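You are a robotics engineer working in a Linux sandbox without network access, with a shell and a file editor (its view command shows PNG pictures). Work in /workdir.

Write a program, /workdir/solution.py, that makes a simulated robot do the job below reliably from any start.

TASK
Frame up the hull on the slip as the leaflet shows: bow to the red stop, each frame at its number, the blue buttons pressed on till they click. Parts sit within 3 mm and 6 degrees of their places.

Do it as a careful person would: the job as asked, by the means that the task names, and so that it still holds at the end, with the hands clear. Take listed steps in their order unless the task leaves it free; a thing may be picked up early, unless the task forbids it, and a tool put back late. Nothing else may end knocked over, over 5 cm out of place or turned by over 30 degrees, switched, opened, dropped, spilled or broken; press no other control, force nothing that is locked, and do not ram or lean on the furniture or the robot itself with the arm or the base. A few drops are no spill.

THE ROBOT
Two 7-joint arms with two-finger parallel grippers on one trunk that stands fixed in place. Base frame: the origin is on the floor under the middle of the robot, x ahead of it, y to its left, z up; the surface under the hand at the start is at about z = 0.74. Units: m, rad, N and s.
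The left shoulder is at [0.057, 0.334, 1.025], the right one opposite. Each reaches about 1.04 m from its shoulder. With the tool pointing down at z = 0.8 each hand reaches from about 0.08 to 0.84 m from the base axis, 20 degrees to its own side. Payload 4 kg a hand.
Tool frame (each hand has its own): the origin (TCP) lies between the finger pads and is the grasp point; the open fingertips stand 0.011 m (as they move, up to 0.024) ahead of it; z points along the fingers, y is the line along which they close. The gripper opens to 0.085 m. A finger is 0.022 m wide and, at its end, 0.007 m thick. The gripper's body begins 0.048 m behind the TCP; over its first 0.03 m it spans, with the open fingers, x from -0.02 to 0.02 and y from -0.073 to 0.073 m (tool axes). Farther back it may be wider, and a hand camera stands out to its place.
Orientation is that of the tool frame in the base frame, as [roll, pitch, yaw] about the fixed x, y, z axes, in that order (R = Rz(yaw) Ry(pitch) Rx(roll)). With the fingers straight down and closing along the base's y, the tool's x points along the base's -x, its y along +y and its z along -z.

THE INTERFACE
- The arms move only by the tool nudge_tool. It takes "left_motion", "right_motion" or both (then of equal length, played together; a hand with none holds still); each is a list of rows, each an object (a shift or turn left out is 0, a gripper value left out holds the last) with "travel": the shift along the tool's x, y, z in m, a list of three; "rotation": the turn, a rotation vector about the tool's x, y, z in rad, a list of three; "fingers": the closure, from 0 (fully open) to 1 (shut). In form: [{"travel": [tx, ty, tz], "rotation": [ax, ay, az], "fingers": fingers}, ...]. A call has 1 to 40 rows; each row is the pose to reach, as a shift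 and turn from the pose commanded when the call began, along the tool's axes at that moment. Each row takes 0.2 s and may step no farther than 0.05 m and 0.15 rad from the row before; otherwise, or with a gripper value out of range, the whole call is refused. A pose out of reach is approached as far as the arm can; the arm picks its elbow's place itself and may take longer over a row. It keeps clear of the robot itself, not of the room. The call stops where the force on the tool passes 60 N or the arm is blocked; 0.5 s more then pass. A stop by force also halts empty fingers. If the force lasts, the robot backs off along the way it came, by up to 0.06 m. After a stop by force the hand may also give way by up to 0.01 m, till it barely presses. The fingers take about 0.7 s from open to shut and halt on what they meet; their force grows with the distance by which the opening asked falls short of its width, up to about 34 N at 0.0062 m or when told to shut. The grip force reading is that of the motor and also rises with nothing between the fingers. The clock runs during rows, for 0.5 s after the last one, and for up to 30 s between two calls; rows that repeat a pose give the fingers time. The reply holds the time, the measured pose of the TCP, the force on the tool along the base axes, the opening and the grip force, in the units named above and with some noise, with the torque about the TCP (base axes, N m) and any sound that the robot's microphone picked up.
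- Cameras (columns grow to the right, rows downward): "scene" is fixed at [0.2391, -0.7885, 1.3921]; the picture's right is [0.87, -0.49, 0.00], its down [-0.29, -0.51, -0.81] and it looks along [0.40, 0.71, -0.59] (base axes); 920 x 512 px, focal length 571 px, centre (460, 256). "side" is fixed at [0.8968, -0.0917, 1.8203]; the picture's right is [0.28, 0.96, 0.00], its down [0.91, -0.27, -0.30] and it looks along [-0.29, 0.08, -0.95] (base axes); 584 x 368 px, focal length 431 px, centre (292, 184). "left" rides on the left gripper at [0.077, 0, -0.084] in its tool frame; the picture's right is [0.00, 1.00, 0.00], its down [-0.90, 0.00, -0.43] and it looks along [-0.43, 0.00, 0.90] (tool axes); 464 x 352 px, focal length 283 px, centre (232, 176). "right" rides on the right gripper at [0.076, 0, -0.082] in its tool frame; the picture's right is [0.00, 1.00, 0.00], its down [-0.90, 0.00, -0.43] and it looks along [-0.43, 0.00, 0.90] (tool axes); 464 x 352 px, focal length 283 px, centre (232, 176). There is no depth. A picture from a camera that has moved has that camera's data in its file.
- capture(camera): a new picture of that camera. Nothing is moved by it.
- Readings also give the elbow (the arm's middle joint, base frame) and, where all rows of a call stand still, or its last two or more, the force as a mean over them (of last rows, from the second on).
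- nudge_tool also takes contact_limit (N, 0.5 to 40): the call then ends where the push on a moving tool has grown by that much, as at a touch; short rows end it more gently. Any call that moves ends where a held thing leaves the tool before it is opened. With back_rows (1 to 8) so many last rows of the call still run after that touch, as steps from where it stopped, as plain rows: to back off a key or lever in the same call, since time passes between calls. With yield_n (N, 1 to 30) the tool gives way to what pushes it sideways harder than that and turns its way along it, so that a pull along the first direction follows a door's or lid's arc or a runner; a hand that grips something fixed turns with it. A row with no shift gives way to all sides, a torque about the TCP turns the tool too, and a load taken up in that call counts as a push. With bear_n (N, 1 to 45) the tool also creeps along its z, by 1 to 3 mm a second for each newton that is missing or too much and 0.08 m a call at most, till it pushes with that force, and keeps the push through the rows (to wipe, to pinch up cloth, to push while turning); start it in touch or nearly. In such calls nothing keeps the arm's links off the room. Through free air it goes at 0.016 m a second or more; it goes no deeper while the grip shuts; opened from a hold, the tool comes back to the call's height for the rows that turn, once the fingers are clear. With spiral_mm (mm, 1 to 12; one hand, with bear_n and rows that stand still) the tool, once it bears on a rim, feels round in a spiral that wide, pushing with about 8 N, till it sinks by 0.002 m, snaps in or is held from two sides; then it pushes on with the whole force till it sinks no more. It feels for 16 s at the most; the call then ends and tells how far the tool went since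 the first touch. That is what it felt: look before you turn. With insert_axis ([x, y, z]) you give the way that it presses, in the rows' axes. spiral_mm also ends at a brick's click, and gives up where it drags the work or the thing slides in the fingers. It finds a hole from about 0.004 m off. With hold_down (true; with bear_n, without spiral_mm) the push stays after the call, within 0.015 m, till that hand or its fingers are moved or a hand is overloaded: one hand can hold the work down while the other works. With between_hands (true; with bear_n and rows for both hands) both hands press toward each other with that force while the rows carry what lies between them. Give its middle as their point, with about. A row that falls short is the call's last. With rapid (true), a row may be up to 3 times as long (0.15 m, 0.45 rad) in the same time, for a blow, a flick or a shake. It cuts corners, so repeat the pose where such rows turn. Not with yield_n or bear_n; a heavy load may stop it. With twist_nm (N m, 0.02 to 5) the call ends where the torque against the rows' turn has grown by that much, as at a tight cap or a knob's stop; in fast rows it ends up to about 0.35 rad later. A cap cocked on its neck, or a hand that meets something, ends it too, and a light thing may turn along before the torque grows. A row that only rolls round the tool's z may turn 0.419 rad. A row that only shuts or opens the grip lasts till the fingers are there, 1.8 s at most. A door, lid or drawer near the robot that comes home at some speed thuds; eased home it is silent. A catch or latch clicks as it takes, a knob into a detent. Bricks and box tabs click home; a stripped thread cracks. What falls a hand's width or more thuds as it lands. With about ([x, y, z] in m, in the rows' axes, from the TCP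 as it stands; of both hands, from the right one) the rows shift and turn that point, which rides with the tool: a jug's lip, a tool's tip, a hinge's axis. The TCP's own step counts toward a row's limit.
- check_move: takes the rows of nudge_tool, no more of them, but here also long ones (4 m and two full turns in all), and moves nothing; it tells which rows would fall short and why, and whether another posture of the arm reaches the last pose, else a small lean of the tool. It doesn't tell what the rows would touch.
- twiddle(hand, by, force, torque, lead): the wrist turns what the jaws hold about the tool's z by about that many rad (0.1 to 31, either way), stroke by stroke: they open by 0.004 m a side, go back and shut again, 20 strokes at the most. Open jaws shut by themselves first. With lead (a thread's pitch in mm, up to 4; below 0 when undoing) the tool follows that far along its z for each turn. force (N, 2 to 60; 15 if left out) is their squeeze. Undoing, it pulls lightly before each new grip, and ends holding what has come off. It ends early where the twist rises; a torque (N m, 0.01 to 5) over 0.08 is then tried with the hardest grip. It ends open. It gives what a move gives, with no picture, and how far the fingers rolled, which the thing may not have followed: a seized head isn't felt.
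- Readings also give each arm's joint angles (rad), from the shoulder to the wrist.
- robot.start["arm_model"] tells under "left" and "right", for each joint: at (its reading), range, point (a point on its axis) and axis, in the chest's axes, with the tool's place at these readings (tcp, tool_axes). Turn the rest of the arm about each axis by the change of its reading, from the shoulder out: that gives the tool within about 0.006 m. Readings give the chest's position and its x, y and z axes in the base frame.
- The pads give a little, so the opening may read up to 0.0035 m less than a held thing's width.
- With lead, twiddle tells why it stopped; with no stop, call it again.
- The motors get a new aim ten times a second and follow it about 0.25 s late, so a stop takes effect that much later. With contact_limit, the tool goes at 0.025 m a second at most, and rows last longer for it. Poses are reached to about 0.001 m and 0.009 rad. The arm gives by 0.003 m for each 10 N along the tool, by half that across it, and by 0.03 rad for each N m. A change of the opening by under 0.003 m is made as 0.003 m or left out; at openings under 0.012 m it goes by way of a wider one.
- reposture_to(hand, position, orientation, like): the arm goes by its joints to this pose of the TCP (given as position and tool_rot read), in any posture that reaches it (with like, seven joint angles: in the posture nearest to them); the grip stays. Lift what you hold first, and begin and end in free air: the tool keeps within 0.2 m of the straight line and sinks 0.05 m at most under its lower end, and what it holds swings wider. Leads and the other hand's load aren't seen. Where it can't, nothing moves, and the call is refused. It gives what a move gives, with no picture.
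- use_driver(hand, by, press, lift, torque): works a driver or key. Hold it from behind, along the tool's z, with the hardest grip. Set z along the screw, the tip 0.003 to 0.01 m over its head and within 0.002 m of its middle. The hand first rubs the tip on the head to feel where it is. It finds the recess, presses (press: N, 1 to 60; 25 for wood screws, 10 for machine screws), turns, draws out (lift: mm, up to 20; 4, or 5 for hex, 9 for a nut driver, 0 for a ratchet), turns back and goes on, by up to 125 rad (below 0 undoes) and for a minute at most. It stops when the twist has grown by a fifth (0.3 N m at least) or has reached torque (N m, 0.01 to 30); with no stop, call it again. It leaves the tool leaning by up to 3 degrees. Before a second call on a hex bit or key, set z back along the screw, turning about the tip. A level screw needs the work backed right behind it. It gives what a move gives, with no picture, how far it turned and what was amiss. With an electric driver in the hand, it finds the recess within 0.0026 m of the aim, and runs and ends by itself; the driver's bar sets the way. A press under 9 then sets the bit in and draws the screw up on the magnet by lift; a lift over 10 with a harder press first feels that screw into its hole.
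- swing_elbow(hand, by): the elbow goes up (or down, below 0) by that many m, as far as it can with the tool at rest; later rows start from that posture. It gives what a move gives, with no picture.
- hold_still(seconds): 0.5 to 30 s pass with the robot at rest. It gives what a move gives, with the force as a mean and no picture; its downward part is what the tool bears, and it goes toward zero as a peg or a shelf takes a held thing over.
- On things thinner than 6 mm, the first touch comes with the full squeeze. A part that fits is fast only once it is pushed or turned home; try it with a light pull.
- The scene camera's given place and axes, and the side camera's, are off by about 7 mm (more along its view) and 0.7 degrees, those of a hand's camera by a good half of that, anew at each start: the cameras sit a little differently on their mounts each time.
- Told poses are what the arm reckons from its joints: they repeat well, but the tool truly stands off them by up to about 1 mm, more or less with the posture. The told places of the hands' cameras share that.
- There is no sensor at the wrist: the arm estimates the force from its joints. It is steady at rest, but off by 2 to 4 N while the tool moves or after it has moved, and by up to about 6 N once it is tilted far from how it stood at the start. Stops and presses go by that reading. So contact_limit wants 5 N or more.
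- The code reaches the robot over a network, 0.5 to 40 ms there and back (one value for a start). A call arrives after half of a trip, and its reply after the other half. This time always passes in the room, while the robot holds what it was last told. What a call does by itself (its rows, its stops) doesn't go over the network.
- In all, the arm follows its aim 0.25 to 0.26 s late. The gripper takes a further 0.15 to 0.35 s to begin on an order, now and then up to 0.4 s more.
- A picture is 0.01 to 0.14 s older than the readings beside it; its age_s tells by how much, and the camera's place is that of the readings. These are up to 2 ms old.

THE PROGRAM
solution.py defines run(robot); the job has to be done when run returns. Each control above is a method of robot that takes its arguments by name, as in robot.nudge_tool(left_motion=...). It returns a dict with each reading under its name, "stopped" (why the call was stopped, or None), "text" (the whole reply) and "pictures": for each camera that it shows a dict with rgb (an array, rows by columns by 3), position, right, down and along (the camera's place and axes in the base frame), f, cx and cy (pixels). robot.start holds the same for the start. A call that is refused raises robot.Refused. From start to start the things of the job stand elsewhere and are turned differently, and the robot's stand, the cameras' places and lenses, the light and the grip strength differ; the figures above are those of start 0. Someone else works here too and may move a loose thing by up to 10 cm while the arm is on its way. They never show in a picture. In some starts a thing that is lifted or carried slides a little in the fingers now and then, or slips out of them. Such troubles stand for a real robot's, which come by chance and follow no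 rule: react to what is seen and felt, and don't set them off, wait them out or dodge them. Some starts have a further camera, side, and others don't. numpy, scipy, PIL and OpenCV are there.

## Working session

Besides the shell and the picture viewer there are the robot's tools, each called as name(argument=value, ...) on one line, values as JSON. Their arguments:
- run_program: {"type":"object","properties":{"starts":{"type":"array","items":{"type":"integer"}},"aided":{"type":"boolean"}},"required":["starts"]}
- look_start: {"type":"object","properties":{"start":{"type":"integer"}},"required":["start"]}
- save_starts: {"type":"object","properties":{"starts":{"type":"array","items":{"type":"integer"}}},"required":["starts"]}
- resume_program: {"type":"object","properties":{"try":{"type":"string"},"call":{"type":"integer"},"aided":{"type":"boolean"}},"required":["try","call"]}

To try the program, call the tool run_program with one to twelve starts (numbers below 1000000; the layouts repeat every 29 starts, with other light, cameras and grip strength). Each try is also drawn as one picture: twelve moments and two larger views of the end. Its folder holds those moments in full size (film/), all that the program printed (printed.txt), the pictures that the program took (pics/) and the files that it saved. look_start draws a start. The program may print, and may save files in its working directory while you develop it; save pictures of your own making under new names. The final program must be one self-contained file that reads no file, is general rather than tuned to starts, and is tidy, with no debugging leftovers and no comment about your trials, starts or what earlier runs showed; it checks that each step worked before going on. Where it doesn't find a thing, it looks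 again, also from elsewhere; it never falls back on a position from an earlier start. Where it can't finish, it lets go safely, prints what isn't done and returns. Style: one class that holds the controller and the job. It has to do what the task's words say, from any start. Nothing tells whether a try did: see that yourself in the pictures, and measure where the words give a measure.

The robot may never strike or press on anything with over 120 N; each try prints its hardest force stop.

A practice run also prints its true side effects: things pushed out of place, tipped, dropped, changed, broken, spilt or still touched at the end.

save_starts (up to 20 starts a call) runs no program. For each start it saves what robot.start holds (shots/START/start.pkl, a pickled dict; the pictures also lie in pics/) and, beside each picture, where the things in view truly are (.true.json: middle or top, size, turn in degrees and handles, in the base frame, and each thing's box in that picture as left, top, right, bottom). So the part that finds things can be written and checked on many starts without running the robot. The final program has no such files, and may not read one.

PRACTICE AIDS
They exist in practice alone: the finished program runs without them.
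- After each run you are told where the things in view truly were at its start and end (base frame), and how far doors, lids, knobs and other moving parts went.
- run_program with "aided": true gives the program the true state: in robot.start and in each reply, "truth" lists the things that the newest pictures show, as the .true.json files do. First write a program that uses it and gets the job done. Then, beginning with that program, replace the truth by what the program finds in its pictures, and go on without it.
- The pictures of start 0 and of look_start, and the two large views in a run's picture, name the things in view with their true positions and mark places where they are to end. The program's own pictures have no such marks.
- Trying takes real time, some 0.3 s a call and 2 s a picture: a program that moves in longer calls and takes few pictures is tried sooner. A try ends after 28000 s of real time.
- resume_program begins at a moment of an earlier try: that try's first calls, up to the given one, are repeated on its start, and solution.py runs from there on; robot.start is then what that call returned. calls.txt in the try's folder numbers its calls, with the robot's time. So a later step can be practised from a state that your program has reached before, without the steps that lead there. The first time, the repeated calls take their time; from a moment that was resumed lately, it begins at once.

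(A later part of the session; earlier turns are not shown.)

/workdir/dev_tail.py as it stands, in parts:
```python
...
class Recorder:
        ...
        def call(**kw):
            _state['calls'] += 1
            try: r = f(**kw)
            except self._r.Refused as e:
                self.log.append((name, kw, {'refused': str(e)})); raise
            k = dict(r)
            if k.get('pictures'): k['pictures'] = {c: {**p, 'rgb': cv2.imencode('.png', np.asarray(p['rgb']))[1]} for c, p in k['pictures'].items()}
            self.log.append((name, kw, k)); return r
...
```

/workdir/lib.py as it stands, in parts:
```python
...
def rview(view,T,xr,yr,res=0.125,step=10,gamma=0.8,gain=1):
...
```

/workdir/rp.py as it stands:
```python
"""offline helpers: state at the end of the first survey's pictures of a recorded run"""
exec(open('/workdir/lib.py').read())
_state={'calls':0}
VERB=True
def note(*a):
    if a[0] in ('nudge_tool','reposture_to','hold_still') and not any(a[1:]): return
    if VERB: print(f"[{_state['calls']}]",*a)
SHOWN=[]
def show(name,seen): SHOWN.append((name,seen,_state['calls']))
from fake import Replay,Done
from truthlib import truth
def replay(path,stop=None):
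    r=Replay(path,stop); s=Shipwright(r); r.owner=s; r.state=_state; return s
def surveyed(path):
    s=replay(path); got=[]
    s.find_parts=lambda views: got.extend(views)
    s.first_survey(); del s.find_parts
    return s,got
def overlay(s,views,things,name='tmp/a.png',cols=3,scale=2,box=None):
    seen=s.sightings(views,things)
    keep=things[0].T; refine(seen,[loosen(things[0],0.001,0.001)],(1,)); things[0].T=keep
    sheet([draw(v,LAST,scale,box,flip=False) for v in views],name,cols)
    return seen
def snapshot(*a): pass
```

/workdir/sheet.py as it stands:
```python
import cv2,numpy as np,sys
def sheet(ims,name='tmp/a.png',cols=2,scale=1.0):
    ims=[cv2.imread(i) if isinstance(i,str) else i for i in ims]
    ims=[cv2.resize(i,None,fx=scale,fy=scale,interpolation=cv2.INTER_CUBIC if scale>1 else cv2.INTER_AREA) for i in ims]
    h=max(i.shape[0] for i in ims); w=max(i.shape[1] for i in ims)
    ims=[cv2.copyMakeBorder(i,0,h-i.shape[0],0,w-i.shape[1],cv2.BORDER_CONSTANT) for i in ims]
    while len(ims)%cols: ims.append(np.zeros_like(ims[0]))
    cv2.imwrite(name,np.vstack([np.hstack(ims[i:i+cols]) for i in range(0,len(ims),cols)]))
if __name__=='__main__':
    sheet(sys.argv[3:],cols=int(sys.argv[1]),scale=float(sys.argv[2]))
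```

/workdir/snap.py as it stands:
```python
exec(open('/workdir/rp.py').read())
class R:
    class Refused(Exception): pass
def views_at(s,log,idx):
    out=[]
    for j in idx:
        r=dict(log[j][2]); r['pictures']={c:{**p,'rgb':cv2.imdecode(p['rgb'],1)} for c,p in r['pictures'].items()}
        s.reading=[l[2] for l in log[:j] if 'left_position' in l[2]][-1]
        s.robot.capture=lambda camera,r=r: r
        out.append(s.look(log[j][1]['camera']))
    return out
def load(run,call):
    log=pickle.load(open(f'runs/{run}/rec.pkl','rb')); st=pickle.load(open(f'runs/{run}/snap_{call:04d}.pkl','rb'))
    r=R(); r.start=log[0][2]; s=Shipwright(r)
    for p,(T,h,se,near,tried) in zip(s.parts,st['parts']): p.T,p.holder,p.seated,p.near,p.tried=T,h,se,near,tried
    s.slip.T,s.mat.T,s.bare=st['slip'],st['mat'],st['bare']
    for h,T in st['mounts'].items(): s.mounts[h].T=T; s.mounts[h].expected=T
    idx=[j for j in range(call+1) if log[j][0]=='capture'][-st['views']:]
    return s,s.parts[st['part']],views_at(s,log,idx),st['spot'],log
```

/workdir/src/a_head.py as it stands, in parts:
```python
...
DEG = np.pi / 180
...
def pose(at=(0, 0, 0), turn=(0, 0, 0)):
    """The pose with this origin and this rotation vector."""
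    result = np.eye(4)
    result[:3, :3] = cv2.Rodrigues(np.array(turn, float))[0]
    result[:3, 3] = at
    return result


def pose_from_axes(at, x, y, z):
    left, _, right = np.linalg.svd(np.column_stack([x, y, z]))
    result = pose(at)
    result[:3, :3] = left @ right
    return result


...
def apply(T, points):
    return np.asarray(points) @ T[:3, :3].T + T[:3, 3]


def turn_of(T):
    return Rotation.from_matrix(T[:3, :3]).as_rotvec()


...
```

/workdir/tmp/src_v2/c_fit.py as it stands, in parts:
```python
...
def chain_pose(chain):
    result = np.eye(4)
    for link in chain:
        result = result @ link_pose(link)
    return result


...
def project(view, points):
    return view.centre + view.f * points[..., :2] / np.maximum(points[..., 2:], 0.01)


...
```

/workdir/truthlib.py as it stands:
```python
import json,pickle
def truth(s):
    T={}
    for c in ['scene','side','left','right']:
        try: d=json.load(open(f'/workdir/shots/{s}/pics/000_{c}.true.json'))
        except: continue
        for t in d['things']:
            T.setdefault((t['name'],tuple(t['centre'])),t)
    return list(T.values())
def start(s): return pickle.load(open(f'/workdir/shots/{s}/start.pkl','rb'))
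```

```bash
cd /workdir; cat > lg.sh <<'EOF'
#!/bin/bash
# lg.sh run : the unusual lines of a run's log
awk '/=====/{go=1} go||/Traceback|Error/' runs/$1/printed.txt | grep -vE "aimed|lowered|pinched|close look|observe|in hand|identify|seated (keel|frame) . 0.[4-9]|^ *(END)?$|\] (slip|mat|ends|pressed) |changed by as much" | awk '/found/ && !/\[ ?-?[01]\.[0-9 ]+ +-?[01]\.[0-9 ]+ +-?[01]\.[0-9 ]+\]$/ {next} {print}' | cut -c1-${2:-150}
EOF
./lg.sh 019_start203 | head -150
```

```text
[44] ===== keel left cost 0.0 120.0
[78] seated keel 0.73 0.6 mm 0.5 deg
[79] ===== frame 1 left cost 0.4 199.2
[101] DROP frame 1 0.44 0.81 [0.652 0.224 0.908] thud
fit_in frame 1: dropped on purpose
[121] tumbled [ 0.69  0.25  0.2   0.24  0.03  0.2   0.15 -0.    0.25  0.22  0.31  0.05 -0.07  0.27  0.69  0.08 -0.    0.2   0.24  0.19  0.69  0.21  0.
[121]   found frame 1 0.69 [0.612 0.261 0.773] [ 0.01 -0.    1.  ]
[121] takes 0 []
fit_in frame 1: no hand can get at it
[137] tumbled [ 0.68  0.36  0.05  0.05 -0.14  0.5   0.18  0.1   0.46  0.09  0.5   0.42  0.08  0.17 -0.51  0.46  0.18  0.12  0.46  0.21  0.45  0.53  0.
[137]   found frame 1 0.68 [0.612 0.262 0.773] [0.01 0.   1.  ]
[137] takes 0 []
fit_in frame 1: no hand can get at it
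[153] tumbled [ 0.68  0.37  0.04  0.68  0.01  0.04  0.45  0.08  0.15  0.12  0.11  0.03  0.53  0.07  0.53  0.18  0.19  0.19  0.5   0.44  0.17  0.47 -0.
[153]   found frame 1 0.68 [0.612 0.262 0.773] [0.01 0.01 1.  ]
[153] takes 0 []
fit_in frame 1: no hand can get at it
[169] tumbled [ 0.7   0.39  0.1   0.22 -0.06  0.34  0.12  0.18  0.16  0.12 -0.21  0.09  0.08  0.53 -0.63  0.22  0.22  0.02  0.7  -0.    0.38  0.2   0.
[169]   found frame 1 0.70 [0.612 0.262 0.773] [-0.01 -0.01  1.  ]
[169] takes 0 []
fit_in frame 1: no hand can get at it
[185] tumbled [0.67 0.67 0.04 0.35 0.11 0.17 0.53 0.44 0.51 0.48 0.2  0.18 0.15 0.04 0.45 0.1  0.55 0.37 0.47 0.17 0.06 0.15 0.42 0.08]
[185]   found frame 1 0.67 [0.612 0.262 0.773] [0.01 0.01 1.  ]
[185] takes 0 []
fit_in frame 1: no hand can get at it
[201] tumbled [ 0.69  0.69  0.06  0.38  0.19  0.12  0.12  0.15  0.69  0.53  0.69  0.06  0.15  0.2   0.53  0.47  0.1   0.1  -0.01  0.49  0.24 -0.52  0.
[201]   found frame 1 0.69 [0.612 0.262 0.773] [-0.01 -0.01  1.  ]
[201] takes 0 []
fit_in frame 1: no hand can get at it
[202] GAVE UP frame 1
[202] ===== frame 2 left cost 0.4 494.2
[233] ===== frame 3 left cost 0.4 551.8
[268] ===== frame 4 left cost 0.4 614.2
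[287] DROP frame 4 0.69 0.56 [0.648 0.207 0.908] None
fit_in frame 4: dropped on purpose
[307] tumbled [ 0.69  0.69  0.69  0.69  0.26  0.09  0.69  0.27  0.14  0.11  0.2   0.2   0.17  0.26  0.25  0.22  0.13  0.33 -0.25  0.15  0.18  0.24  0.
[307]   found frame 4 0.69 [0.764 0.24  0.745] [-0.03  1.   -0.02]
[307] takes 0 []
fit_in frame 4: no hand can get at it
[323] tumbled [ 0.62  0.24  0.17  0.07  0.62  0.24  0.11 -0.05  0.24  0.62  0.21  0.13  0.11  0.21  0.26  0.23  0.31  0.21 -0.07  0.17  0.62 -0.01  0.
[323]   found frame 4 0.62 [0.764 0.239 0.745] [ 0.02 -1.   -0.02]
[323] takes 0 []
fit_in frame 4: no hand can get at it
[339] tumbled [ 0.62  0.25  0.19  0.62  0.25  0.27  0.18  0.21 -0.05  0.26  0.19  0.24  0.21 -0.05  0.34 -0.04  0.21  0.29  0.24  0.62  0.04  0.11  0.
[339]   found frame 4 0.62 [0.764 0.24  0.745] [-0.03  1.   -0.02]
[339] takes 0 []
fit_in frame 4: no hand can get at it
[355] tumbled [ 0.62  0.3   0.05  0.25  0.28  0.37  0.25  0.11  0.32  0.32  0.26  0.26  0.61  0.32  0.2  -0.    0.29  0.33  0.04  0.21  0.62  0.62  0.
[355]   found frame 4 0.62 [0.764 0.24  0.745] [-0.02  1.   -0.02]
[355] takes 0 []
fit_in frame 4: no hand can get at it
[371] tumbled [0.63 0.25 0.31 0.17 0.21 0.23 0.33 0.2  0.63 0.21 0.01 0.3  0.28 0.26 0.01 0.28 0.63 0.24 0.32 0.23 0.25 0.31 0.13 0.14]
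[371]   found frame 4 0.63 [0.764 0.24  0.745] [ 0.02 -1.   -0.03]
[371] takes 0 []
fit_in frame 4: no hand can get at it
[387] tumbled [ 0.62  0.29  0.13  0.24  0.1   0.29  0.16 -0.08  0.    0.3   0.13  0.31  0.62  0.62  0.28  0.62  0.12  0.31  0.01  0.25  0.32  0.31  0.
[387]   found frame 4 0.62 [0.765 0.24  0.745] [-0.03  1.   -0.03]
[387] takes 0 []
fit_in frame 4: no hand can get at it
[388] GAVE UP frame 4
[388] ===== frame 5 left cost 0.4 936.5
[408] DROP frame 5 0.53 0.11 [0.634 0.226 0.908] thud
fit_in frame 5: dropped on purpose
[428] tumbled [ 0.7   0.59  0.7   0.14  0.7  -0.04  0.2   0.32  0.17 -0.06  0.11 -0.02 -0.15  0.03  0.7   0.13  0.05  0.16  0.   -0.04 -0.1   0.3   0.
[428] ===== frame 5 left cost 0.8 1001.1
[458] ===== frame 6 left cost 0.4 1083.1
[494] ===== frame 7 left cost 0.8 1145.7
[527] ===== frame 8 left cost 0.8 1204.8
[562] ===== port stringer left cost 1.6 1267.3
[583] DROP port stringer 0.74 0.59 [0.665 0.073 0.893] None
fit_in port stringer: dropped on purpose
[603] tumbled [ 0.8   0.76  0.42  0.45  0.32  0.37  0.04  0.76  0.44  0.12  0.77  0.26  0.25  0.8  -0.19  0.13  0.79  0.44  0.27  0.25  0.28 -0.1   0.
[603]   found port stringer 0.80 [0.581 0.047 0.75 ] [0.   1.   0.09]
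[603] takes 0 []
[603] drag port stringer left [-0.004  0.014  0.   ] [0.581 0.047 0.75 ]
[628] tumbled [ 0.8   0.8   0.8   0.8   0.77  0.41  0.17  0.78  0.45  0.8   0.16  0.4   0.8   0.33  0.19  0.78  0.77 -0.38  0.8  -0.33 -0.29  0.13  0.
[628]   found port stringer 0.80 [0.578 0.055 0.75 ] [0.   0.99 0.13]
[628] takes 0 []
[628] drag port stringer left [0.    0.015 0.   ] [0.578 0.055 0.75 ]
[653] tumbled [ 0.8   0.77  0.45  0.8   0.8   0.45  0.4   0.8  -0.09  0.45 -0.1   0.17  0.09  0.77  0.16  0.8   0.12  0.1   0.15  0.77 -0.42  0.01 -0.
[653]   found port stringer 0.80 [0.578 0.064 0.75 ] [-0.   -0.99  0.13]
[653] takes 0 []
[653] drag port stringer left [0.    0.015 0.   ] [0.578 0.064 0.75 ]
[678] tumbled [ 0.8   0.22  0.42  0.45  0.8   0.27  0.8   0.76  0.45  0.8  -0.1   0.78  0.8  -0.01 -0.7   0.21  0.8   0.06  0.8  -0.08 -0.42  0.2  -0.
[678]   found port stringer 0.80 [0.578 0.072 0.749] [ 0.    0.99 -0.12]
[678] takes 0 []
[678] drag port stringer right [-0.014  0.004  0.   ] [0.578 0.072 0.749]
[704] tumbled [ 0.79  0.36  0.79  0.43  0.36  0.42  0.8   0.79  0.79  0.79  0.79  0.15  0.79  0.19  0.14  0.8   0.02  0.77 -0.19  0.41  0.42  0.27  0.
[704]   found port stringer 0.80 [0.567 0.01  0.75 ] [ 0.   -0.99 -0.12]
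[704] takes 0 []
[704] drag port stringer left [0.015 0.    0.   ] [0.567 0.01  0.75 ]
[729] tumbled [ 0.79  0.79  0.44  0.79  0.15  0.76  0.76  0.4   0.38  0.18  0.12  0.2   0.38 -0.25  0.14  0.76  0.79 -0.09  0.76  0.17  0.1   0.79  0.
[729]   found port stringer 0.79 [0.575 0.01  0.75 ] [-0.   -0.99  0.13]
[729] takes 0 []
[729] drag port stringer left [0.004 0.014 0.   ] [0.575 0.01  0.75 ]
[735] GAVE UP port stringer
[735] ===== starboard stringer left cost 0.1 1784.7
[770] seated starboard stringer 0.68 1.2 mm 0.4 deg
[771] ===== aft deck right cost 0.8 1850.6
[792] DROP aft deck 0.73 0.76 [0.631 0.067 0.891] None
fit_in aft deck: dropped on purpose
[812] tumbled [ 0.61  0.46 -0.56 -0.62 -0.56 -0.49 -0.49 -0.45 -0.53 -0.46  0.61 -0.56 -0.46 -0.53 -0.52 -0.01 -0.51 -0.32 -0.49 -0.56 -0.66 -0.06 -0.
[812]   found aft deck 0.61 [0.503 0.008 0.758] [ 0.    0.01 -1.  ]
[812] takes 22 [0. 0. 0. 0. 0.]
[812] ===== aft deck left cost 2.2 1929.8
[829] nudge_tool stopped in row 2 (left hand): the held thing left the tool; the commanded pose is now the measured one 
fit_in aft deck: it is not where it was
[850] tumbled [ 0.47  0.61  0.27  0.13  0.01 -0.1   0.61 -0.21  0.15  0.26 -0.06 -0.32  0.09  0.19 -0.55 -0.38  0.03  0.25 -0.41  0.47  0.34  0.17  0.
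[850] takes 20 [0. 0. 0. 0. 0.]
[850] ===== aft deck left cost 2.2 2019.8
fit_in aft deck: the fingers met something beside it
[869] takes 20 [0.6 0.6 0.6 0.6 0.6]
[869] ===== aft deck right cost 2.8 2074.4
fit_in aft deck: the fingers met something beside it
[885] takes 20 [1.2 1.2 1.2 1.2 1.2]
[885] ===== aft deck left cost 3.8 2101.6
[902] nudge_tool stopped in row 1 (left hand): the held thing left the tool; the commanded pose is now the measured one 
fit_in aft deck: it is not where it was
[923] tumbled [ 0.59  0.5  -0.38 -0.12 -0.29 -0.2  -0.28 -0.41 -0.21  0.59 -0.2  -0.18 -0.33 -0.17 -0.11 -0.37 -0.68 -0.37  0.04  0.21 -0.46 -0.24 -0.
[923] takes 12 [0. 0. 0. 0. 0.]
[923] ===== aft deck left cost 2.6 2168.3
[954] split 3
[973] seated aft deck 0.82 1.8 mm 0.2 deg
[974] takes 12 [0. 0. 0. 0. 0.]
[974] ===== fore deck right cost 1.1 2289.2
[1000] ===== fore deck right cost 0.0 2333.3
[1019] DROP fore deck 0.34 0.02 [ 0.559 -0.152  0.892] thud
fit_in fore deck: dropped on purpose
[1039] tumbled [ 0.84  0.76  0.84  0.84  0.77  0.84  0.77  0.84  0.76  0.84  0.77  0.84  0.77  0.43  0.77  0.84  0.76  0.77  0.76 -0.66 -0.62  0.76 -0
[1039] ===== fore deck right cost 0.6 2409.9
[1072] seated fore deck 0.75 0.8 mm 0.3 deg
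[1085] examine [0.83 0.38 0.32 0.4  0.32] [ 0.43  -0.397  0.756] [ 0.002 -0.004  1.   ]
[1085] ===== aft button right cost 1.1 2510.0
[1104] DROP aft button 0.33 0.59 [ 0.567 -0.019  0.893] thud
fit_in aft button: dropped on purpose
[1124]   found aft button 5.9 [ 0.534 -0.081  0.76 ]
[1135] examine [0.8  0.45 0.42 0.44 0.39] [ 0.535 -0.081  0.756] [0.007 0.    1.   ]
[1135] ===== aft button left cost 0.0 2614.6
[1166] nudge_tool None snap
[1173] seated aft button 0.77 0.8 mm 2.3 deg
[1186] examine [0.33 0.38 0.49 0.5  0.49] [ 0.4   -0.326  0.748] [ 1.     0.016 -0.012]
[1186] ===== fore button left cost 2.0 2697.8
fit_in fore button: the left arm cannot get over it
[1199] examine [ 0.33  0.36 -0.07  0.52  0.01] [ 0.4   -0.326  0.749] [ 0.999  0.035 -0.01 ]
[1199] ===== fore button left cost 2.5 2719.5
fit_in fore button: the left arm cannot get over it
[1217] examine [ 0.34  0.39 -0.1   0.52 -0.09] [ 0.4   -0.326  0.749] [ 1.     0.018 -0.012]
[1217] ===== fore button left cost 3.0 2755.2
fit_in fore button: the left arm cannot get over it
[1234] examine [ 0.34  0.35 -0.07  0.53 -0.08] [ 0.4   -0.326  0.749] [ 1.     0.017 -0.013]
```

```bash
cd /workdir && sed -i 's/|identify|/|identify|tumbled|/' lg.sh && ./lg.sh 019_start203 | tail -12; echo; ./lg.sh 019_start192 120 | awk '{k=$2 $3 $4 $5} k!=p{print} {p=k}' | grep -v "takes 0" | head -120; tail -3 runs/019_start203/printed.txt | cut -c1-100;  tail -3 runs/019_start192/printed.txt | cut -c1-100
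```

```text
fit_in fore button: the left arm has no free way
park left: the left arm has no free way
park right: the right arm has no free way
fit_in fore button: the left arm has no free way
park left: the left arm has no free way
park right: the right arm has no free way
[1321] GAVE UP fore button
inspect: the right arm has no free way
park left: the left arm has no free way
park right: the right arm has no free way
Not done: frame 1, frame 4, port stringer
cpu 507 calls 1321 left ['frame 1', 'frame 4', 'port stringer']

[44] ===== keel right cost 0.0 123.1
[63] DROP keel 0.18 0.98 [ 0.429 -0.088  0.968] thud
fit_in keel: dropped on purpose
[83]   found keel 0.75 [ 0.394 -0.087  0.766] [0.   1.   0.09]
[83] takes 130 [0. 0. 0. 0. 0.]
[83] ===== keel left cost 1.0 215.8
[131] seated keel 0.73 0.7 mm 0.4 deg
[133] ===== frame 1 left cost 0.4 354.1
[153] reposture_to stopped (left hand): the held thing left the tool; the commanded pose is now the measured one thud
fit_in frame 1: it slipped out of the fingers
[174]   found frame 1 0.41 [0.404 0.307 0.765] [-0.99 -0.   -0.15]
[174] takes 14 [0. 0. 0. 0. 0.]
[174] ===== frame 1 left cost 1.0 425.4
fit_in frame 1: it does not go in
[339] reposture_to stopped (right hand): the held thing left the tool; the commanded pose is now the measured one thud
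park right: it slipped out of the fingers
[379]   found frame 3 0.69 [0.403 0.178 0.773] [-0.1 -0.   0. ]
[379]   found frame 2 0.63 [0.528 0.221 0.774] [-0.2  1.   0.8]
[379]   found aft button 1.0 [ 0.297 -0.451  0.752]
[379]   found fore button -0.1 [ 0.3   -0.475  0.752]
fit_in frame 1: no hand can get at it
[426]   found frame 4 0.69 [0.527 0.307 0.773] [-0.1 -0.3 -0.2]
[426]   found frame 7 0.66 [0.527 0.264 0.773] [-0.5 -0.7 -0.6]
[426]   found aft button 0.9 [ 0.297 -0.45   0.752]
[426]   found fore button -0.1 [ 0.3   -0.475  0.752]
fit_in frame 1: no hand can get at it
[473]   found frame 3 0.70 [0.403 0.178 0.773] [-0.2  0.2  0. ]
[473]   found frame 4 0.67 [0.527 0.307 0.773] [-0.1 -0.4 -0.3]
[473]   found frame 7 0.65 [0.527 0.264 0.773] [-0.4 -0.6 -0.8]
[473]   found frame 2 0.64 [0.528 0.221 0.773] [-0.4  1.   1. ]
[473]   found aft button 1.0 [ 0.297 -0.45   0.752]
[473]   found fore button -0.1 [ 0.3   -0.475  0.752]
fit_in frame 1: no hand can get at it
[523]   found frame 3 0.70 [0.403 0.178 0.773] [-0.4 -0.1 -0.1]
[523]   found frame 5 0.68 [0.527 0.178 0.774] [-0.5 -0.3 -0.4]
[523]   found frame 4 0.68 [0.527 0.307 0.773] [ 0.  -0.4 -0.3]
[523]   found frame 7 0.65 [0.527 0.264 0.774] [-0.4 -0.5 -0.6]
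[523]   found aft button 1.0 [ 0.297 -0.45   0.752]
[523]   found fore button -0.1 [ 0.3   -0.475  0.752]
fit_in frame 1: no hand can get at it
[524] GAVE UP frame 1
[524] ===== frame 2 left cost 0.4 1278.2
[557] ===== frame 3 right cost 0.4 1336.5
[594] ===== frame 4 left cost 0.4 1405.1
[615] DROP frame 4 0.14 0.62 [0.526 0.307 0.915] None
fit_in frame 4: dropped on purpose
[632] ===== frame 4 left cost 0.4 1468.5
[666] ===== frame 5 left cost 0.4 1549.3
[686] DROP frame 5 0.30 0.95 [ 0.58  -0.074  0.908] None
fit_in frame 5: dropped on purpose
[705] takes 70 [0. 0. 0. 0. 0.]
[705] ===== frame 5 left cost 2.2 1623.7
[756] ===== frame 6 right cost 0.7 1756.0
[784] ===== frame 7 left cost 0.8 1810.6
[823] takes 11 [0. 0. 0. 0. 0.]
[823] ===== frame 8 right cost 0.2 1880.0
[860] DROP frame 8 0.83 0.14 [ 0.576 -0.166  0.88 ] None
fit_in frame 8: dropped on purpose
[898]   found aft button 1.0 [ 0.297 -0.45   0.752]
[898]   found fore button -0.0 [ 0.3   -0.475  0.752]
fit_in frame 8: no hand can get at it
[911]   found frame 8 0.49 [0.688 0.044 0.755] [ 0.98 -0.13  0.12]
fit_in frame 8: no hand can get at it
[928]   found frame 8 0.45 [0.701 0.067 0.765] [-0.49  0.41 -0.77]
fit_in frame 8: no hand can get at it
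[941]   found frame 8 0.49 [0.696 0.073 0.778] [ 0.86 -0.36 -0.37]
fit_in frame 8: no hand can get at it
[954]   found frame 8 0.49 [0.694 0.057 0.778] [-0.77 -0.34 -0.53]
fit_in frame 8: no hand can get at it
[967]   found frame 8 0.49 [0.7   0.052 0.762] [-0.87 -0.36 -0.34]
fit_in frame 8: no hand can get at it
[968] GAVE UP frame 8
[968] ===== port stringer right cost 0.1 2303.5
[987] DROP port stringer 0.80 0.35 [ 0.459 -0.078  0.891] thud
fit_in port stringer: dropped on purpose
[1007]   found port stringer 0.67 [ 0.411 -0.095  0.75 ] [ 0.   -1.    0.08]
[1007] drag port stringer left [0.03 0.   0.  ] [ 0.411 -0.095  0.75 ]
[1033]   found port stringer 0.65 [ 0.412 -0.095  0.75 ] [-0.    1.   -0.02]
[1033] drag port stringer left [0.03 0.   0.  ] [ 0.412 -0.095  0.75 ]
[1058] drag port stringer left [0.03 0.   0.  ] [ 0.411 -0.095  0.75 ]
[1083]   found port stringer 0.66 [ 0.412 -0.095  0.75 ] [-0.   -1.   -0.09]
[1083] drag port stringer left [0.03 0.   0.  ] [ 0.412 -0.095  0.75 ]
[1108]   found port stringer 0.65 [ 0.411 -0.095  0.75 ] [ 0.   -0.99 -0.11]
[1108] drag port stringer left [0.03 0.   0.  ] [ 0.411 -0.095  0.75 ]
[1133]   found port stringer 0.67 [ 0.412 -0.095  0.75 ] [ 0.    1.   -0.05]
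[1133] drag port stringer left [0.03 0.   0.  ] [ 0.412 -0.095  0.75 ]
[1139] GAVE UP port stringer
[1139] ===== starboard stringer left cost 0.1 2906.5
[1174] seated starboard stringer 0.67 0.8 mm 0.4 deg
[1176] ===== aft deck right cost 0.0 2973.6
[1210] seated aft deck 0.72 0.4 mm 0.6 deg
[1211] ===== fore deck right cost 0.8 3031.4
[1228] DROP fore deck 0.83 0.97 [ 0.575 -0.143  0.911] None
fit_in fore deck: dropped on purpose
[1245]   found fore deck 0.71 [ 0.575 -0.144  0.851] [0.13 0.01 0.99]
[1245] ===== fore deck right cost 0.3 3111.6
fit_in fore deck: it does not go in
[1643] GAVE UP fore deck
[1644] reposture_to stopped (right hand): the held thing left the tool; the commanded pose is now the measured one thud
put_away fore deck: it slipped out of the fingers
[1657] examine [ 0.47  0.3   0.6   0.6  -0.06] [ 0.296 -0.451  0.749] [ 0.998 -0.067 -0.009]
[1657] takes 4 [0. 0. 0. 0.]
[1657] ===== aft button right cost 0.3 3679.4
[1692] examine [0.41 0.7  0.13 0.39 0.15] [ 0.381 -0.26   0.756] [ 0.004 -1.     0.001]
[1692] ===== aft button right cost 1.5 3736.1
[1722] nudge_tool None snap
[1730] seated aft button 0.80 0.7 mm 1.0 deg
[1744] examine [0.45 0.26 0.63 0.63 0.63] [ 0.3   -0.476  0.749] [ 0.999 -0.049 -0.008]
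[1744] takes 4 [0. 0. 0. 0.]
[1744] ===== fore button right cost 0.3 3828.8
[1781] examine [0.46 0.66 0.39 0.39 0.66] [ 0.381 -0.26   0.757] [ 0.489  0.872 -0.003]
[1781] ===== fore button left cost 2.0 3899.6
[1801] DROP fore button 0.70 0.57 [ 0.519 -0.209  0.89 ] thud
fit_in fore button: dropped on purpose
[1820]   found fore button 5.8 [ 0.529 -0.263  0.76 ]
[1831] examine [-0.12 -0.16 -0.15 -0.18  0.29] [ 0.53  -0.263  0.757] [0.508 0.861 0.01 ]
fit_in fore button: it is not where it was
[1851]   found fore button 3.9 [ 0.529 -0.263  0.76 ]
[1862] examine [-0.19 -0.23 -0.19 -0.16  0.17] [ 0.53  -0.263  0.757] [0.538 0.843 0.011]
fit_in fore button: it is not where it was
Not done: frame 1, frame 4, port stringer
cpu 507 calls 1321 left ['frame 1', 'frame 4', 'port stringer']
                                                                                                    
The hull is framed up.
cpu 605 calls 1972 left ['frame 1', 'frame 8', 'port stringer', 'fore deck', 'fore button']
                                                                                                    
```

```bash
cd /workdir && python - <<'EOF'
import cv2,numpy as np
from sheet import sheet
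ims=[]
for c in (121,307,603,812):
    im=cv2.imread(f'runs/019_start203/fit_{c:04d}_seek.jpg'); n=im.shape[1]//480
    ims+= [cv2.resize(im[:,480*k:480*k+480],None,fx=.75,fy=.75,interpolation=cv2.INTER_AREA) for k in np.linspace(0,n-1,4).astype(int)]
sheet(ims,'tmp/a.png',4)
EOF
```

```text
(no output)
```

View /workdir/tmp/a.png

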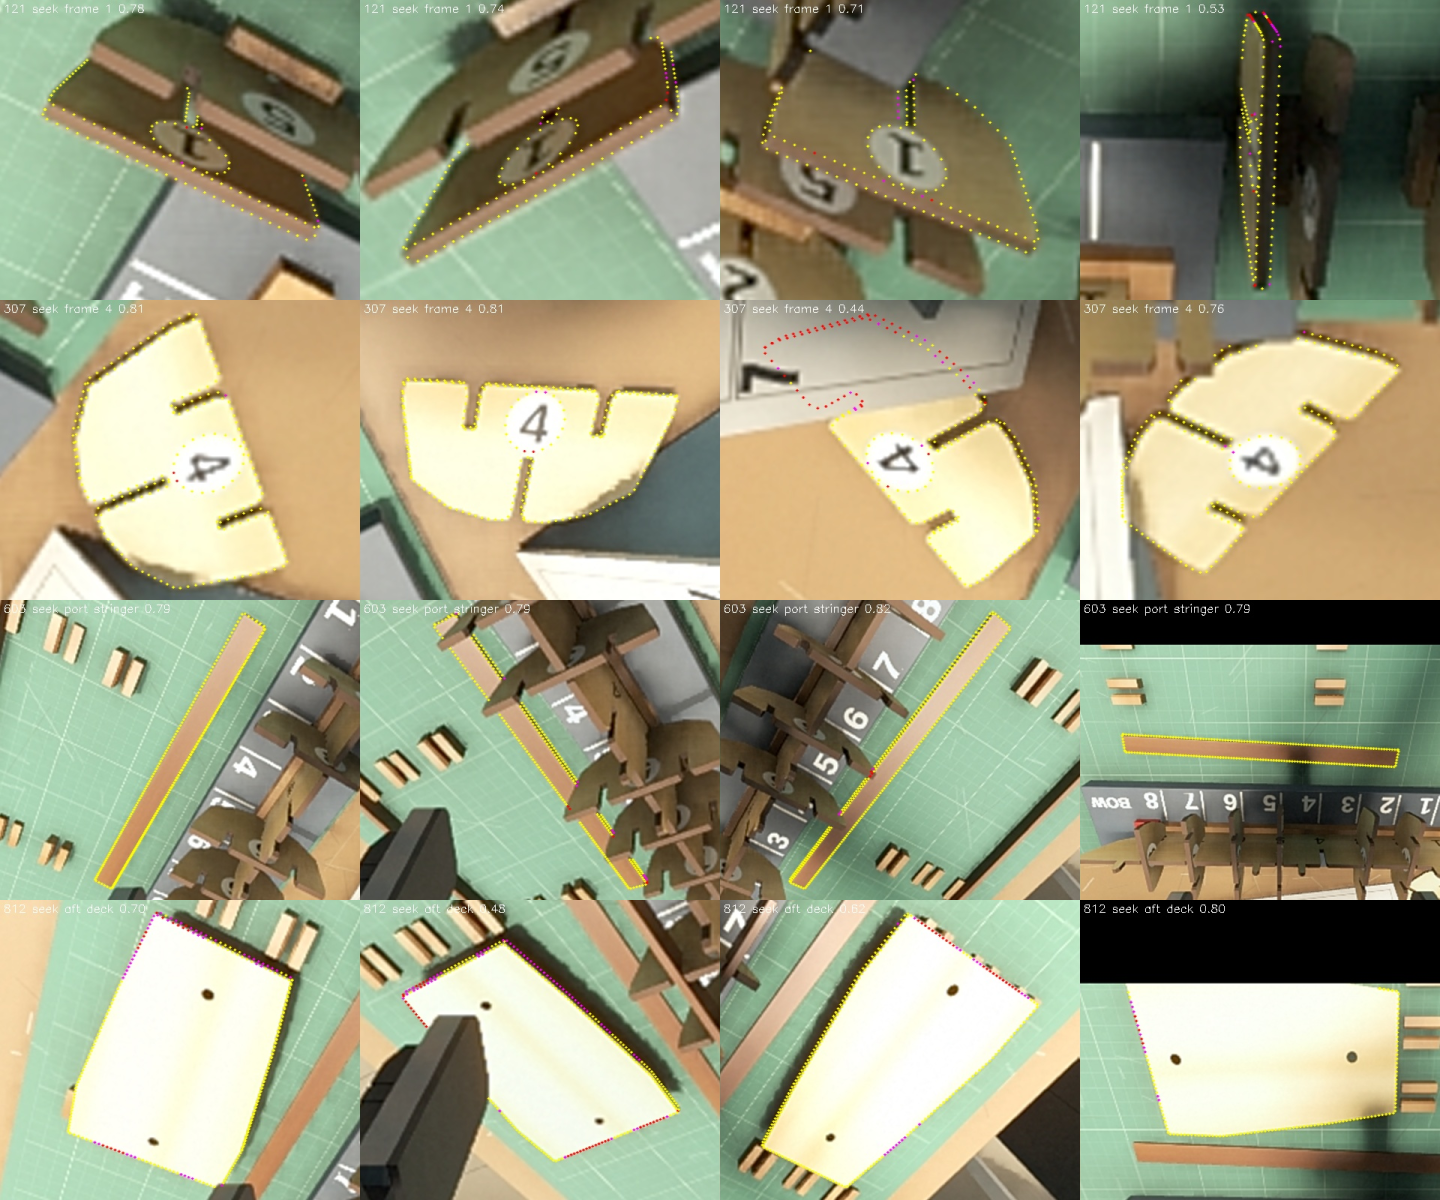

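```bash
cd /workdir && python - <<'EOF'
from truthlib import *
import collections
c=collections.Counter(t['name'] for n in range(29) for t in truth(n)); print(c)
for n in range(0,29,2):
    tr=truth(n); k=[t for t in tr if t['name']=='hull frame']; import numpy as np
    for t in tr:
        if 'leaf' in t['name'] or 'mat' in t['name']: print(n,t['name'],t['centre'],t['size'],t['yaw'],t.get('tilt'))
EOF
sed -n '/^\[174\]/,/^\[260\]/p' runs/019_start192/printed.txt | cut -c1-170 | head -40; sed -n '/^\[1234\]/,$p' runs/019_start203/printed.txt | cut -c1-150 | head -24; ls runs/019_start192/snap* | tr '\n' ' '
```

```text
Counter({'hull frame': 232, 'stringer': 58, 'deck button': 58, 'building slip': 29, 'keel': 29, 'aft deck': 29, 'fore deck': 29})
[174] tumbled [ 0.05  0.41  0.36  0.36  0.14 -0.13  0.24 -0.03 -0.03  0.28  0.   -0.04  0.13 -0.27 -0.03 -0.01  0.32  0.04 -0.08  0.19  0.11  0.32  0.23  0.13]
[174]   found frame 1 0.41 [0.404 0.307 0.765] [-0.99 -0.   -0.15]
[174] takes 14 [0. 0. 0. 0. 0.]
[174] ===== frame 1 left cost 1.0 425.4
[183] close look frame 1 0.46 (0.46 0.27) [-0.6 -0.  -0.6  1.6  0.4  5.2]
[183] identify 1:0.46 2:0.20 3:-0.05 4:-0.21 5:-0.09 6:-0.04 7:0.45 8:0.36
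[186] close look frame 1 0.49 (0.49 0.26) [ -0.3   0.1   0.8 -10.9  -4.2  10.7]
[191] pinched 0.004 [-0.3, -0.7, 0.5] [ 0.5  0.2 -0.4 -2.9 -2.9 -0.6]
[195] in hand frame 1 0.50 [-2.2  0.1 -3.1 -7.7 72.  14.1] 1
[200] in hand frame 1 0.46 0.61 [ -1.9  -0.6   0.4  -4.    3.  -13. ] 1
[205] pinched 0.004 [-3.6, 1.1, 0.2] [0.3 0.2 0.  4.5 1.8 1.1]
[214] in hand frame 1 0.43 0.14 [ -8.3  -0.5   1.9   0.5 -51.  -12.5] 1
[214] observe hull 0.62 slip [ 0.8 -0.1 -0.3  1.1] keel [-0.1  0.  -2.5]
[217] aimed [ 0.   0.2 53. ] [-3.  -5.7 -2.8]
[218] nudge_tool stopped in row 18 (right hand): the force on the tool changed by as much as was asked; the commanded pose now lies on the row's line, as far along as the
[218] lowered [ 1.1 -0.3 29.2] [0.5, 1.7, -0.5]
[220] in hand frame 1 0.21 0.34 [  8.4  -0.2  -0.1  -6.3 125.4  -1. ] 2
[220] observe hull 0.63 slip [ 0.1  0.1 -0.4 -0.7] keel [-0.1  0.  -1.1]
[223] in hand frame 1 0.39 0.30 [-1.3  0.   2.9 -3.7  3.9  2.7] 1
[223] observe hull 0.61 slip [-0.4  0.1  0.2  0.3] keel [-0.   0.   0.1]
[225] aimed [ 0.2  0.5 54. ] [-1.6  0.4  5.7]
[226] nudge_tool stopped in row 17 (right hand): the force on the tool changed by as much as was asked; the commanded pose now lies on the row's line, as far along as the
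[226] lowered [ 0.5  0.3 27.5] [-0.7, 0.9, 0.8]
[228] in hand frame 1 0.09 0.21 [  0.8   0.1   1.   -4.2 -14.2 -12.5] 2
[228] observe hull 0.57 slip [-0.7 -0.2  0.2  1.7] keel [ -0.1   0.  -54.7]
[231] in hand frame 1 0.48 0.22 [-13.   -0.4  -1.1  -6.8  35.4 -10.4] 2
[231] observe hull 0.62 slip [ 1.1  0.1 -0.3 -0.3] keel [-0.2  0.   3.3]
[234] aimed [-0.2 -0.4 54.5] [ 1.9 -0.4 -4.6]
[235] nudge_tool stopped in row 15 (right hand): the force on the tool changed by as much as was asked; the commanded pose now lies on the row's line, as far along as the
[235] lowered [ 0.4  0.3 32.8] [0.5, 1.4, 0.4]
[237] in hand frame 1 0.46 0.06 [-0.8 -0.   1.9  6.6 26.4 11.2] 1
[237] observe hull 0.62 slip [ 0.2  0.3 -0.  -3.7] keel [-0.1  0.  31.9]
[240] in hand frame 1 0.41 0.01 [   2.1    0.3   -1.6    6.4 -106.3    0. ] 1
[240] observe hull 0.62 slip [-0.1 -0.  -0.2  2.8] keel [-0.1  0.   2.6]
[244] aimed [-0.1  0.5 55.2] [ 2.2 -1.5 -3.3]
[245] nudge_tool stopped in row 6 (right hand): the force on the tool changed by as much as was asked; the commanded pose now lies on the row's line, as far along as the 
[245] lowered [ 0.9 -0.3 52.7] [0.1, 0.0, -0.6]
[247] in hand frame 1 0.30 0.29 [-1.6  0.1  0.7  4.8 -5.8  2.2] 2
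[247] observe hull 0.61 slip [ 0.1 -0.2  0.2 -1.1] keel [-0.1  0.  30.9]
[250] in hand frame 1 0.39 0.01 [   1.7    0.    -3.     1.8 -122.6   -0.3] 1
[1234] examine [ 0.34  0.35 -0.07  0.53 -0.08] [ 0.4   -0.326  0.749] [ 1.     0.017 -0.013]
[1234] ends [[0.68, 0.82, 0.02], [0.21, 0.4, 0.02]]
[1234] ===== fore button left cost 3.6 2793.7
[1242] close look fore button 0.79 (0.79 0.78) [  0.3  -0.5  -0.1 -21.8   1.    0. ]
[1245] close look fore button 0.77 (0.77 0.75) [-0.8 -0.1 -0.1  9.7  0.5  0.3]
[1248] pinched 0.0166 [-0.3, -0.5, 0.0] [-0.7 -0.   0.4 -1.7 -1.1  2.3]
[1251] DROP fore button 0.60 0.49 [ 0.537 -0.179  0.892] thud
fit_in fore button: dropped on purpose
[1270]   found fore button 5.8 [ 0.555 -0.228  0.76 ]
[1281] examine [0.36 0.3  0.78 0.78 0.29] [ 0.556 -0.228  0.757] [ 0.923 -0.385 -0.001]
[1281] ends [[0.62, 0.84, 0.02], [0.45, 0.8, 0.02]]
[1281] ===== fore button left cost 1.0 2896.2
[1293] close look fore button 0.75 (0.75 0.70) [-0.1 -0.5  0.3  0.8 -3.4  0.1]
[1296] close look fore button 0.70 (0.70 0.62) [ -0.1  -0.1   0.1 -16.2  -4.    0.3]
[1299] pinched 0.0166 [0.3, -2.4, -1.2] [ 0.5  0.2 -0.3  5.2 -4.2 -2. ]
[1302] split 3
[1308] in hand fore button 0.63 0.66 [-1.3 -0.  -0.3  1.9 18.3  0.1] 1
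[1308] observe hull 0.58 slip [-0.3  1.1  0.8 -1. ] keel [-0.1  0.2 61.4]
[1310] aimed [-0.1  0.2 13.4] [ 0.1 -4.2 -3. ]
[1311] lowered [ 0.3 -0.5  0.8] [-2.0, -1.3, 3.8]
[1312] nudge_tool None snap
[1312] pressed 5 2
[1314] in hand fore button 0.47 0.66 [-0.2 -0.  -0.2 -0.7  9.2 -0. ] 1
[1314] observe hull 0.54 slip [-0.1  0.6 -0.2 -1.2] keel [-0.1  0.2 69.9]
runs/019_start192/snap_0083.pkl runs/019_start192/snap_0174.pkl runs/019_start192/snap_0359.pkl runs/019_start192/snap_0406.pkl runs/019_start192/snap_0453.pkl runs/019_start192/snap_0503.pkl runs/019_start192/snap_0632.pkl runs/019_start192/snap_0705.pkl runs/019_start192/snap_0877.pkl runs/019_start192/snap_0911.pkl runs/019_start192/snap_0928.pkl runs/019_start192/snap_0941.pkl runs/019_start192/snap_0954.pkl runs/019_start192/snap_0967.pkl runs/019_start192/snap_1007.pkl runs/019_start192/snap_1033.pkl runs/019_start192/snap_1058.pkl runs/019_start192/snap_1083.pkl runs/019_start192/snap_1108.pkl runs/019_start192/snap_1133.pkl runs/019_start192/snap_1245.pkl runs/019_start192/snap_1820.pkl runs/019_start192/snap_1851.pkl runs/019_start192/snap_1882.pkl runs/019_start192/snap_1913.pkl runs/019_start192/snap_1944.pkl 
```

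```bash
cd /workdir && ls runs/019_start192/fit_0[12]* | tr '\n' ' ' | sed 's/runs.019_start192.//g'; cat > strip.py <<'EOF'
import cv2,numpy as np,sys,glob
from sheet import sheet
# strip.py run maxpanels call...
ims=[]
for c in sys.argv[3:]:
    im=cv2.imread(glob.glob(f'runs/{sys.argv[1]}/fit_{int(c):04d}_*.jpg')[0]); n=im.shape[1]//480
    ims+= [cv2.resize(im[:,480*k:480*k+480],None,fx=.7,fy=.7,interpolation=cv2.INTER_AREA) for k in np.linspace(0,n-1,min(n,int(sys.argv[2]))).astype(int)]
sheet(ims,'tmp/a.png',4)
EOF
```

```text
fit_0106_observe.jpg fit_0111_observe.jpg fit_0124_observe.jpg fit_0131_observe.jpg fit_0144_close.jpg fit_0147_close.jpg fit_0174_seek.jpg fit_0183_close.jpg fit_0186_close.jpg fit_0195_observe.jpg fit_0200_observe.jpg fit_0214_observe.jpg fit_0220_observe.jpg fit_0223_observe.jpg fit_0228_observe.jpg fit_0231_observe.jpg fit_0237_observe.jpg fit_0240_observe.jpg fit_0247_observe.jpg fit_0250_observe.jpg fit_0255_observe.jpg fit_0258_observe.jpg fit_0264_observe.jpg fit_0273_observe.jpg fit_0279_observe.jpg fit_0282_observe.jpg fit_0291_observe.jpg fit_0294_observe.jpg 
```

```bash
cd /workdir && python strip.py 019_start192 4 174 195 214 1007 1831; sed -n '/^\[1314\]/,$p' runs/019_start203/printed.txt | cut -c1-150 | head -8; grep -n -A3 "^\[877\]" runs/019_start192/printed.txt | cut -c1-200 | head -5
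```

```text
[1314] in hand fore button 0.47 0.66 [-0.2 -0.  -0.2 -0.7  9.2 -0. ] 1
[1314] observe hull 0.54 slip [-0.1  0.6 -0.2 -1.2] keel [-0.1  0.2 69.9]
[1320] in hand fore button 0.68 0.82 [  0.7   0.6   0.2  -6.7 -35.4  -1.4] 1
[1320] observe hull 0.61 slip [-0.2 -1.   0.1  4.9] keel [-0.1  0.2  2.5]
[1320] seated fore button 0.82 0.4 mm 0.9 deg
fit_in fore button: the right arm has no free way
park left: the left arm has no free way
park right: the right arm has no free way
321:[877] tumbled [ 0.24  0.29  0.23  0.31  0.29  0.24  0.26 -0.06  0.29  0.25  0.19  0.61  0.22  0.21  0.26  0.26  0.09  0.22  0.21  0.18  0.09  0.22  0.14  0.08]
322-[898]   found aft deck 0.79 [ 0.423 -0.403  0.766] [ -0.7   0.7 -89.9]
323-[898]   found fore deck 0.71 [ 0.604 -0.43   0.761] [ -4.6  10.5 -49.7]
324-[898]   found port stringer 0.72 [ 0.338 -0.112  0.755] [ 1.1  0.4 88.7]
```

View /workdir/tmp/a.png

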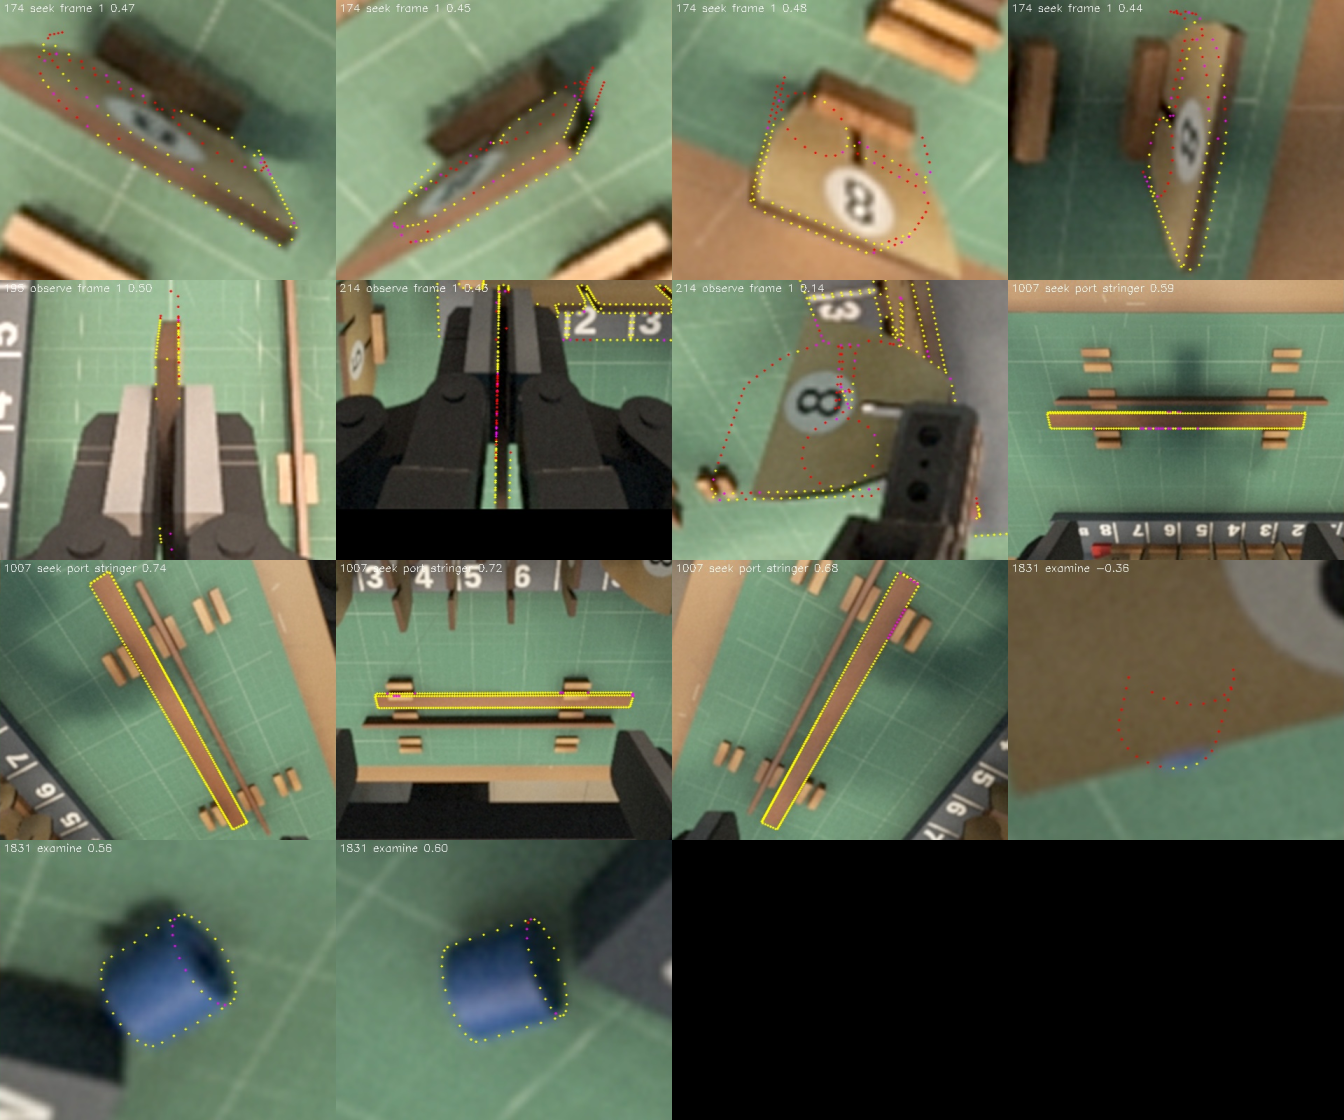

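```bash
cd /workdir && grep "^\[44\]" runs/019_start192/printed.txt | cut -c1-120; cat > t18.py <<'EOF'
exec(open('snap.py').read())
VERB=False
ims=[]
for run in ('019_start203','019_start192','017_start180','017_start67','014_start114','013_start22'):
    s,views=surveyed('runs/'+run)
    v=max(views[:6],key=lambda v: ((v.rgb.min(2)>190)*(project(v,apply(chain_pose(v.chain),apply(s.mat.T,[[0.2,0,0.05]])))[0]>0).all()).sum())
    acc=[]
    for v in (views[0],views[3]):
        T=chain_pose(v.chain)@s.mat.T@pose((0,0,-0.008))@pose_from_axes((0,0,0),-Y,-X,-Z)
        acc.append(rview(v,T,(-330,330),(-300,-100),res=1.0,step=50))
    ims.append(np.hstack(acc)); print(run,s.mat.T[:3,3],turn_of(s.mat.T)/DEG,s.slip.T[:3,3]-s.mat.T[:3,3])
sheet(ims,'tmp/a.png',1)
EOF
OMP_NUM_THREADS=1 python t18.py
```

```text
[44] calibration 0.73 [ 0.576 -0.057  0.768] [2.585 2.627 3.095 2.427 1.326 0.543] [ 0.766  0.902  1.745  3.698  4.248 -
[44] mat 0.63 [ 0.465 -0.084  0.748] [-0.    -0.    -0.035]
[44]   found keel 0.61 [ 0.429 -0.088  0.785] [ -0.2   0.  -90.1]
[44]   found aft deck 0.73 [ 0.423 -0.403  0.766] [ -0.9   0.1 -90. ]
[44]   found fore deck 0.73 [ 0.603 -0.43   0.763] [ -4.8  10.6 -49.4]
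[44]   found frame 3 0.71 [0.403 0.178 0.774] [-0.2  0.1  0.1]
[44]   found frame 1 0.70 [0.403 0.264 0.774] [-0.3 -0.2  0.1]
[44]   found frame 6 0.68 [0.403 0.221 0.774] [  -0.1   -0.2 -179.9]
[44]   found frame 4 0.68 [0.527 0.307 0.774] [-0.1 -0.1 -0.2]
[44]   found frame 7 0.66 [0.527 0.264 0.774] [-0.5 -0.3 -0.4]
[44]   found frame 2 0.66 [0.527 0.221 0.774] [-0.4 -0.5 -0.3]
[44]   found frame 5 0.66 [0.527 0.178 0.773] [ -0.4  -0.7 179.8]
[44]   found port stringer 0.72 [ 0.337 -0.112  0.755] [ 1.   1.2 89. ]
[44]   found starboard stringer 0.65 [ 0.388 -0.08   0.755] [ 1.1  1.2 89.9]
[44]   found aft button 0.9 [ 0.297 -0.45   0.752]
[44]   found fore button -0.0 [ 0.3   -0.476  0.752]
[44] ===== keel right cost 0.0 123.1
019_start203 [0.565 0.015 0.748] [-0.    -0.     0.033] [0.093 0.048 0.02 ]
019_start192 [ 0.465 -0.084  0.748] [-0.    -0.    -0.035] [0.111 0.027 0.02 ]
017_start180 [ 0.415 -0.035  0.747] [-0.    -0.    -0.047] [0.072 0.    0.02 ]
017_start67 [0.514 0.065 0.748] [-0.     0.     0.027] [0.099 0.021 0.02 ]
014_start114 [0.515 0.065 0.748] [-0.     0.     0.057] [0.072 0.    0.02 ]
013_start22 [0.465 0.115 0.748] [-0.    -0.     0.042] [0.072 0.    0.02 ]
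```

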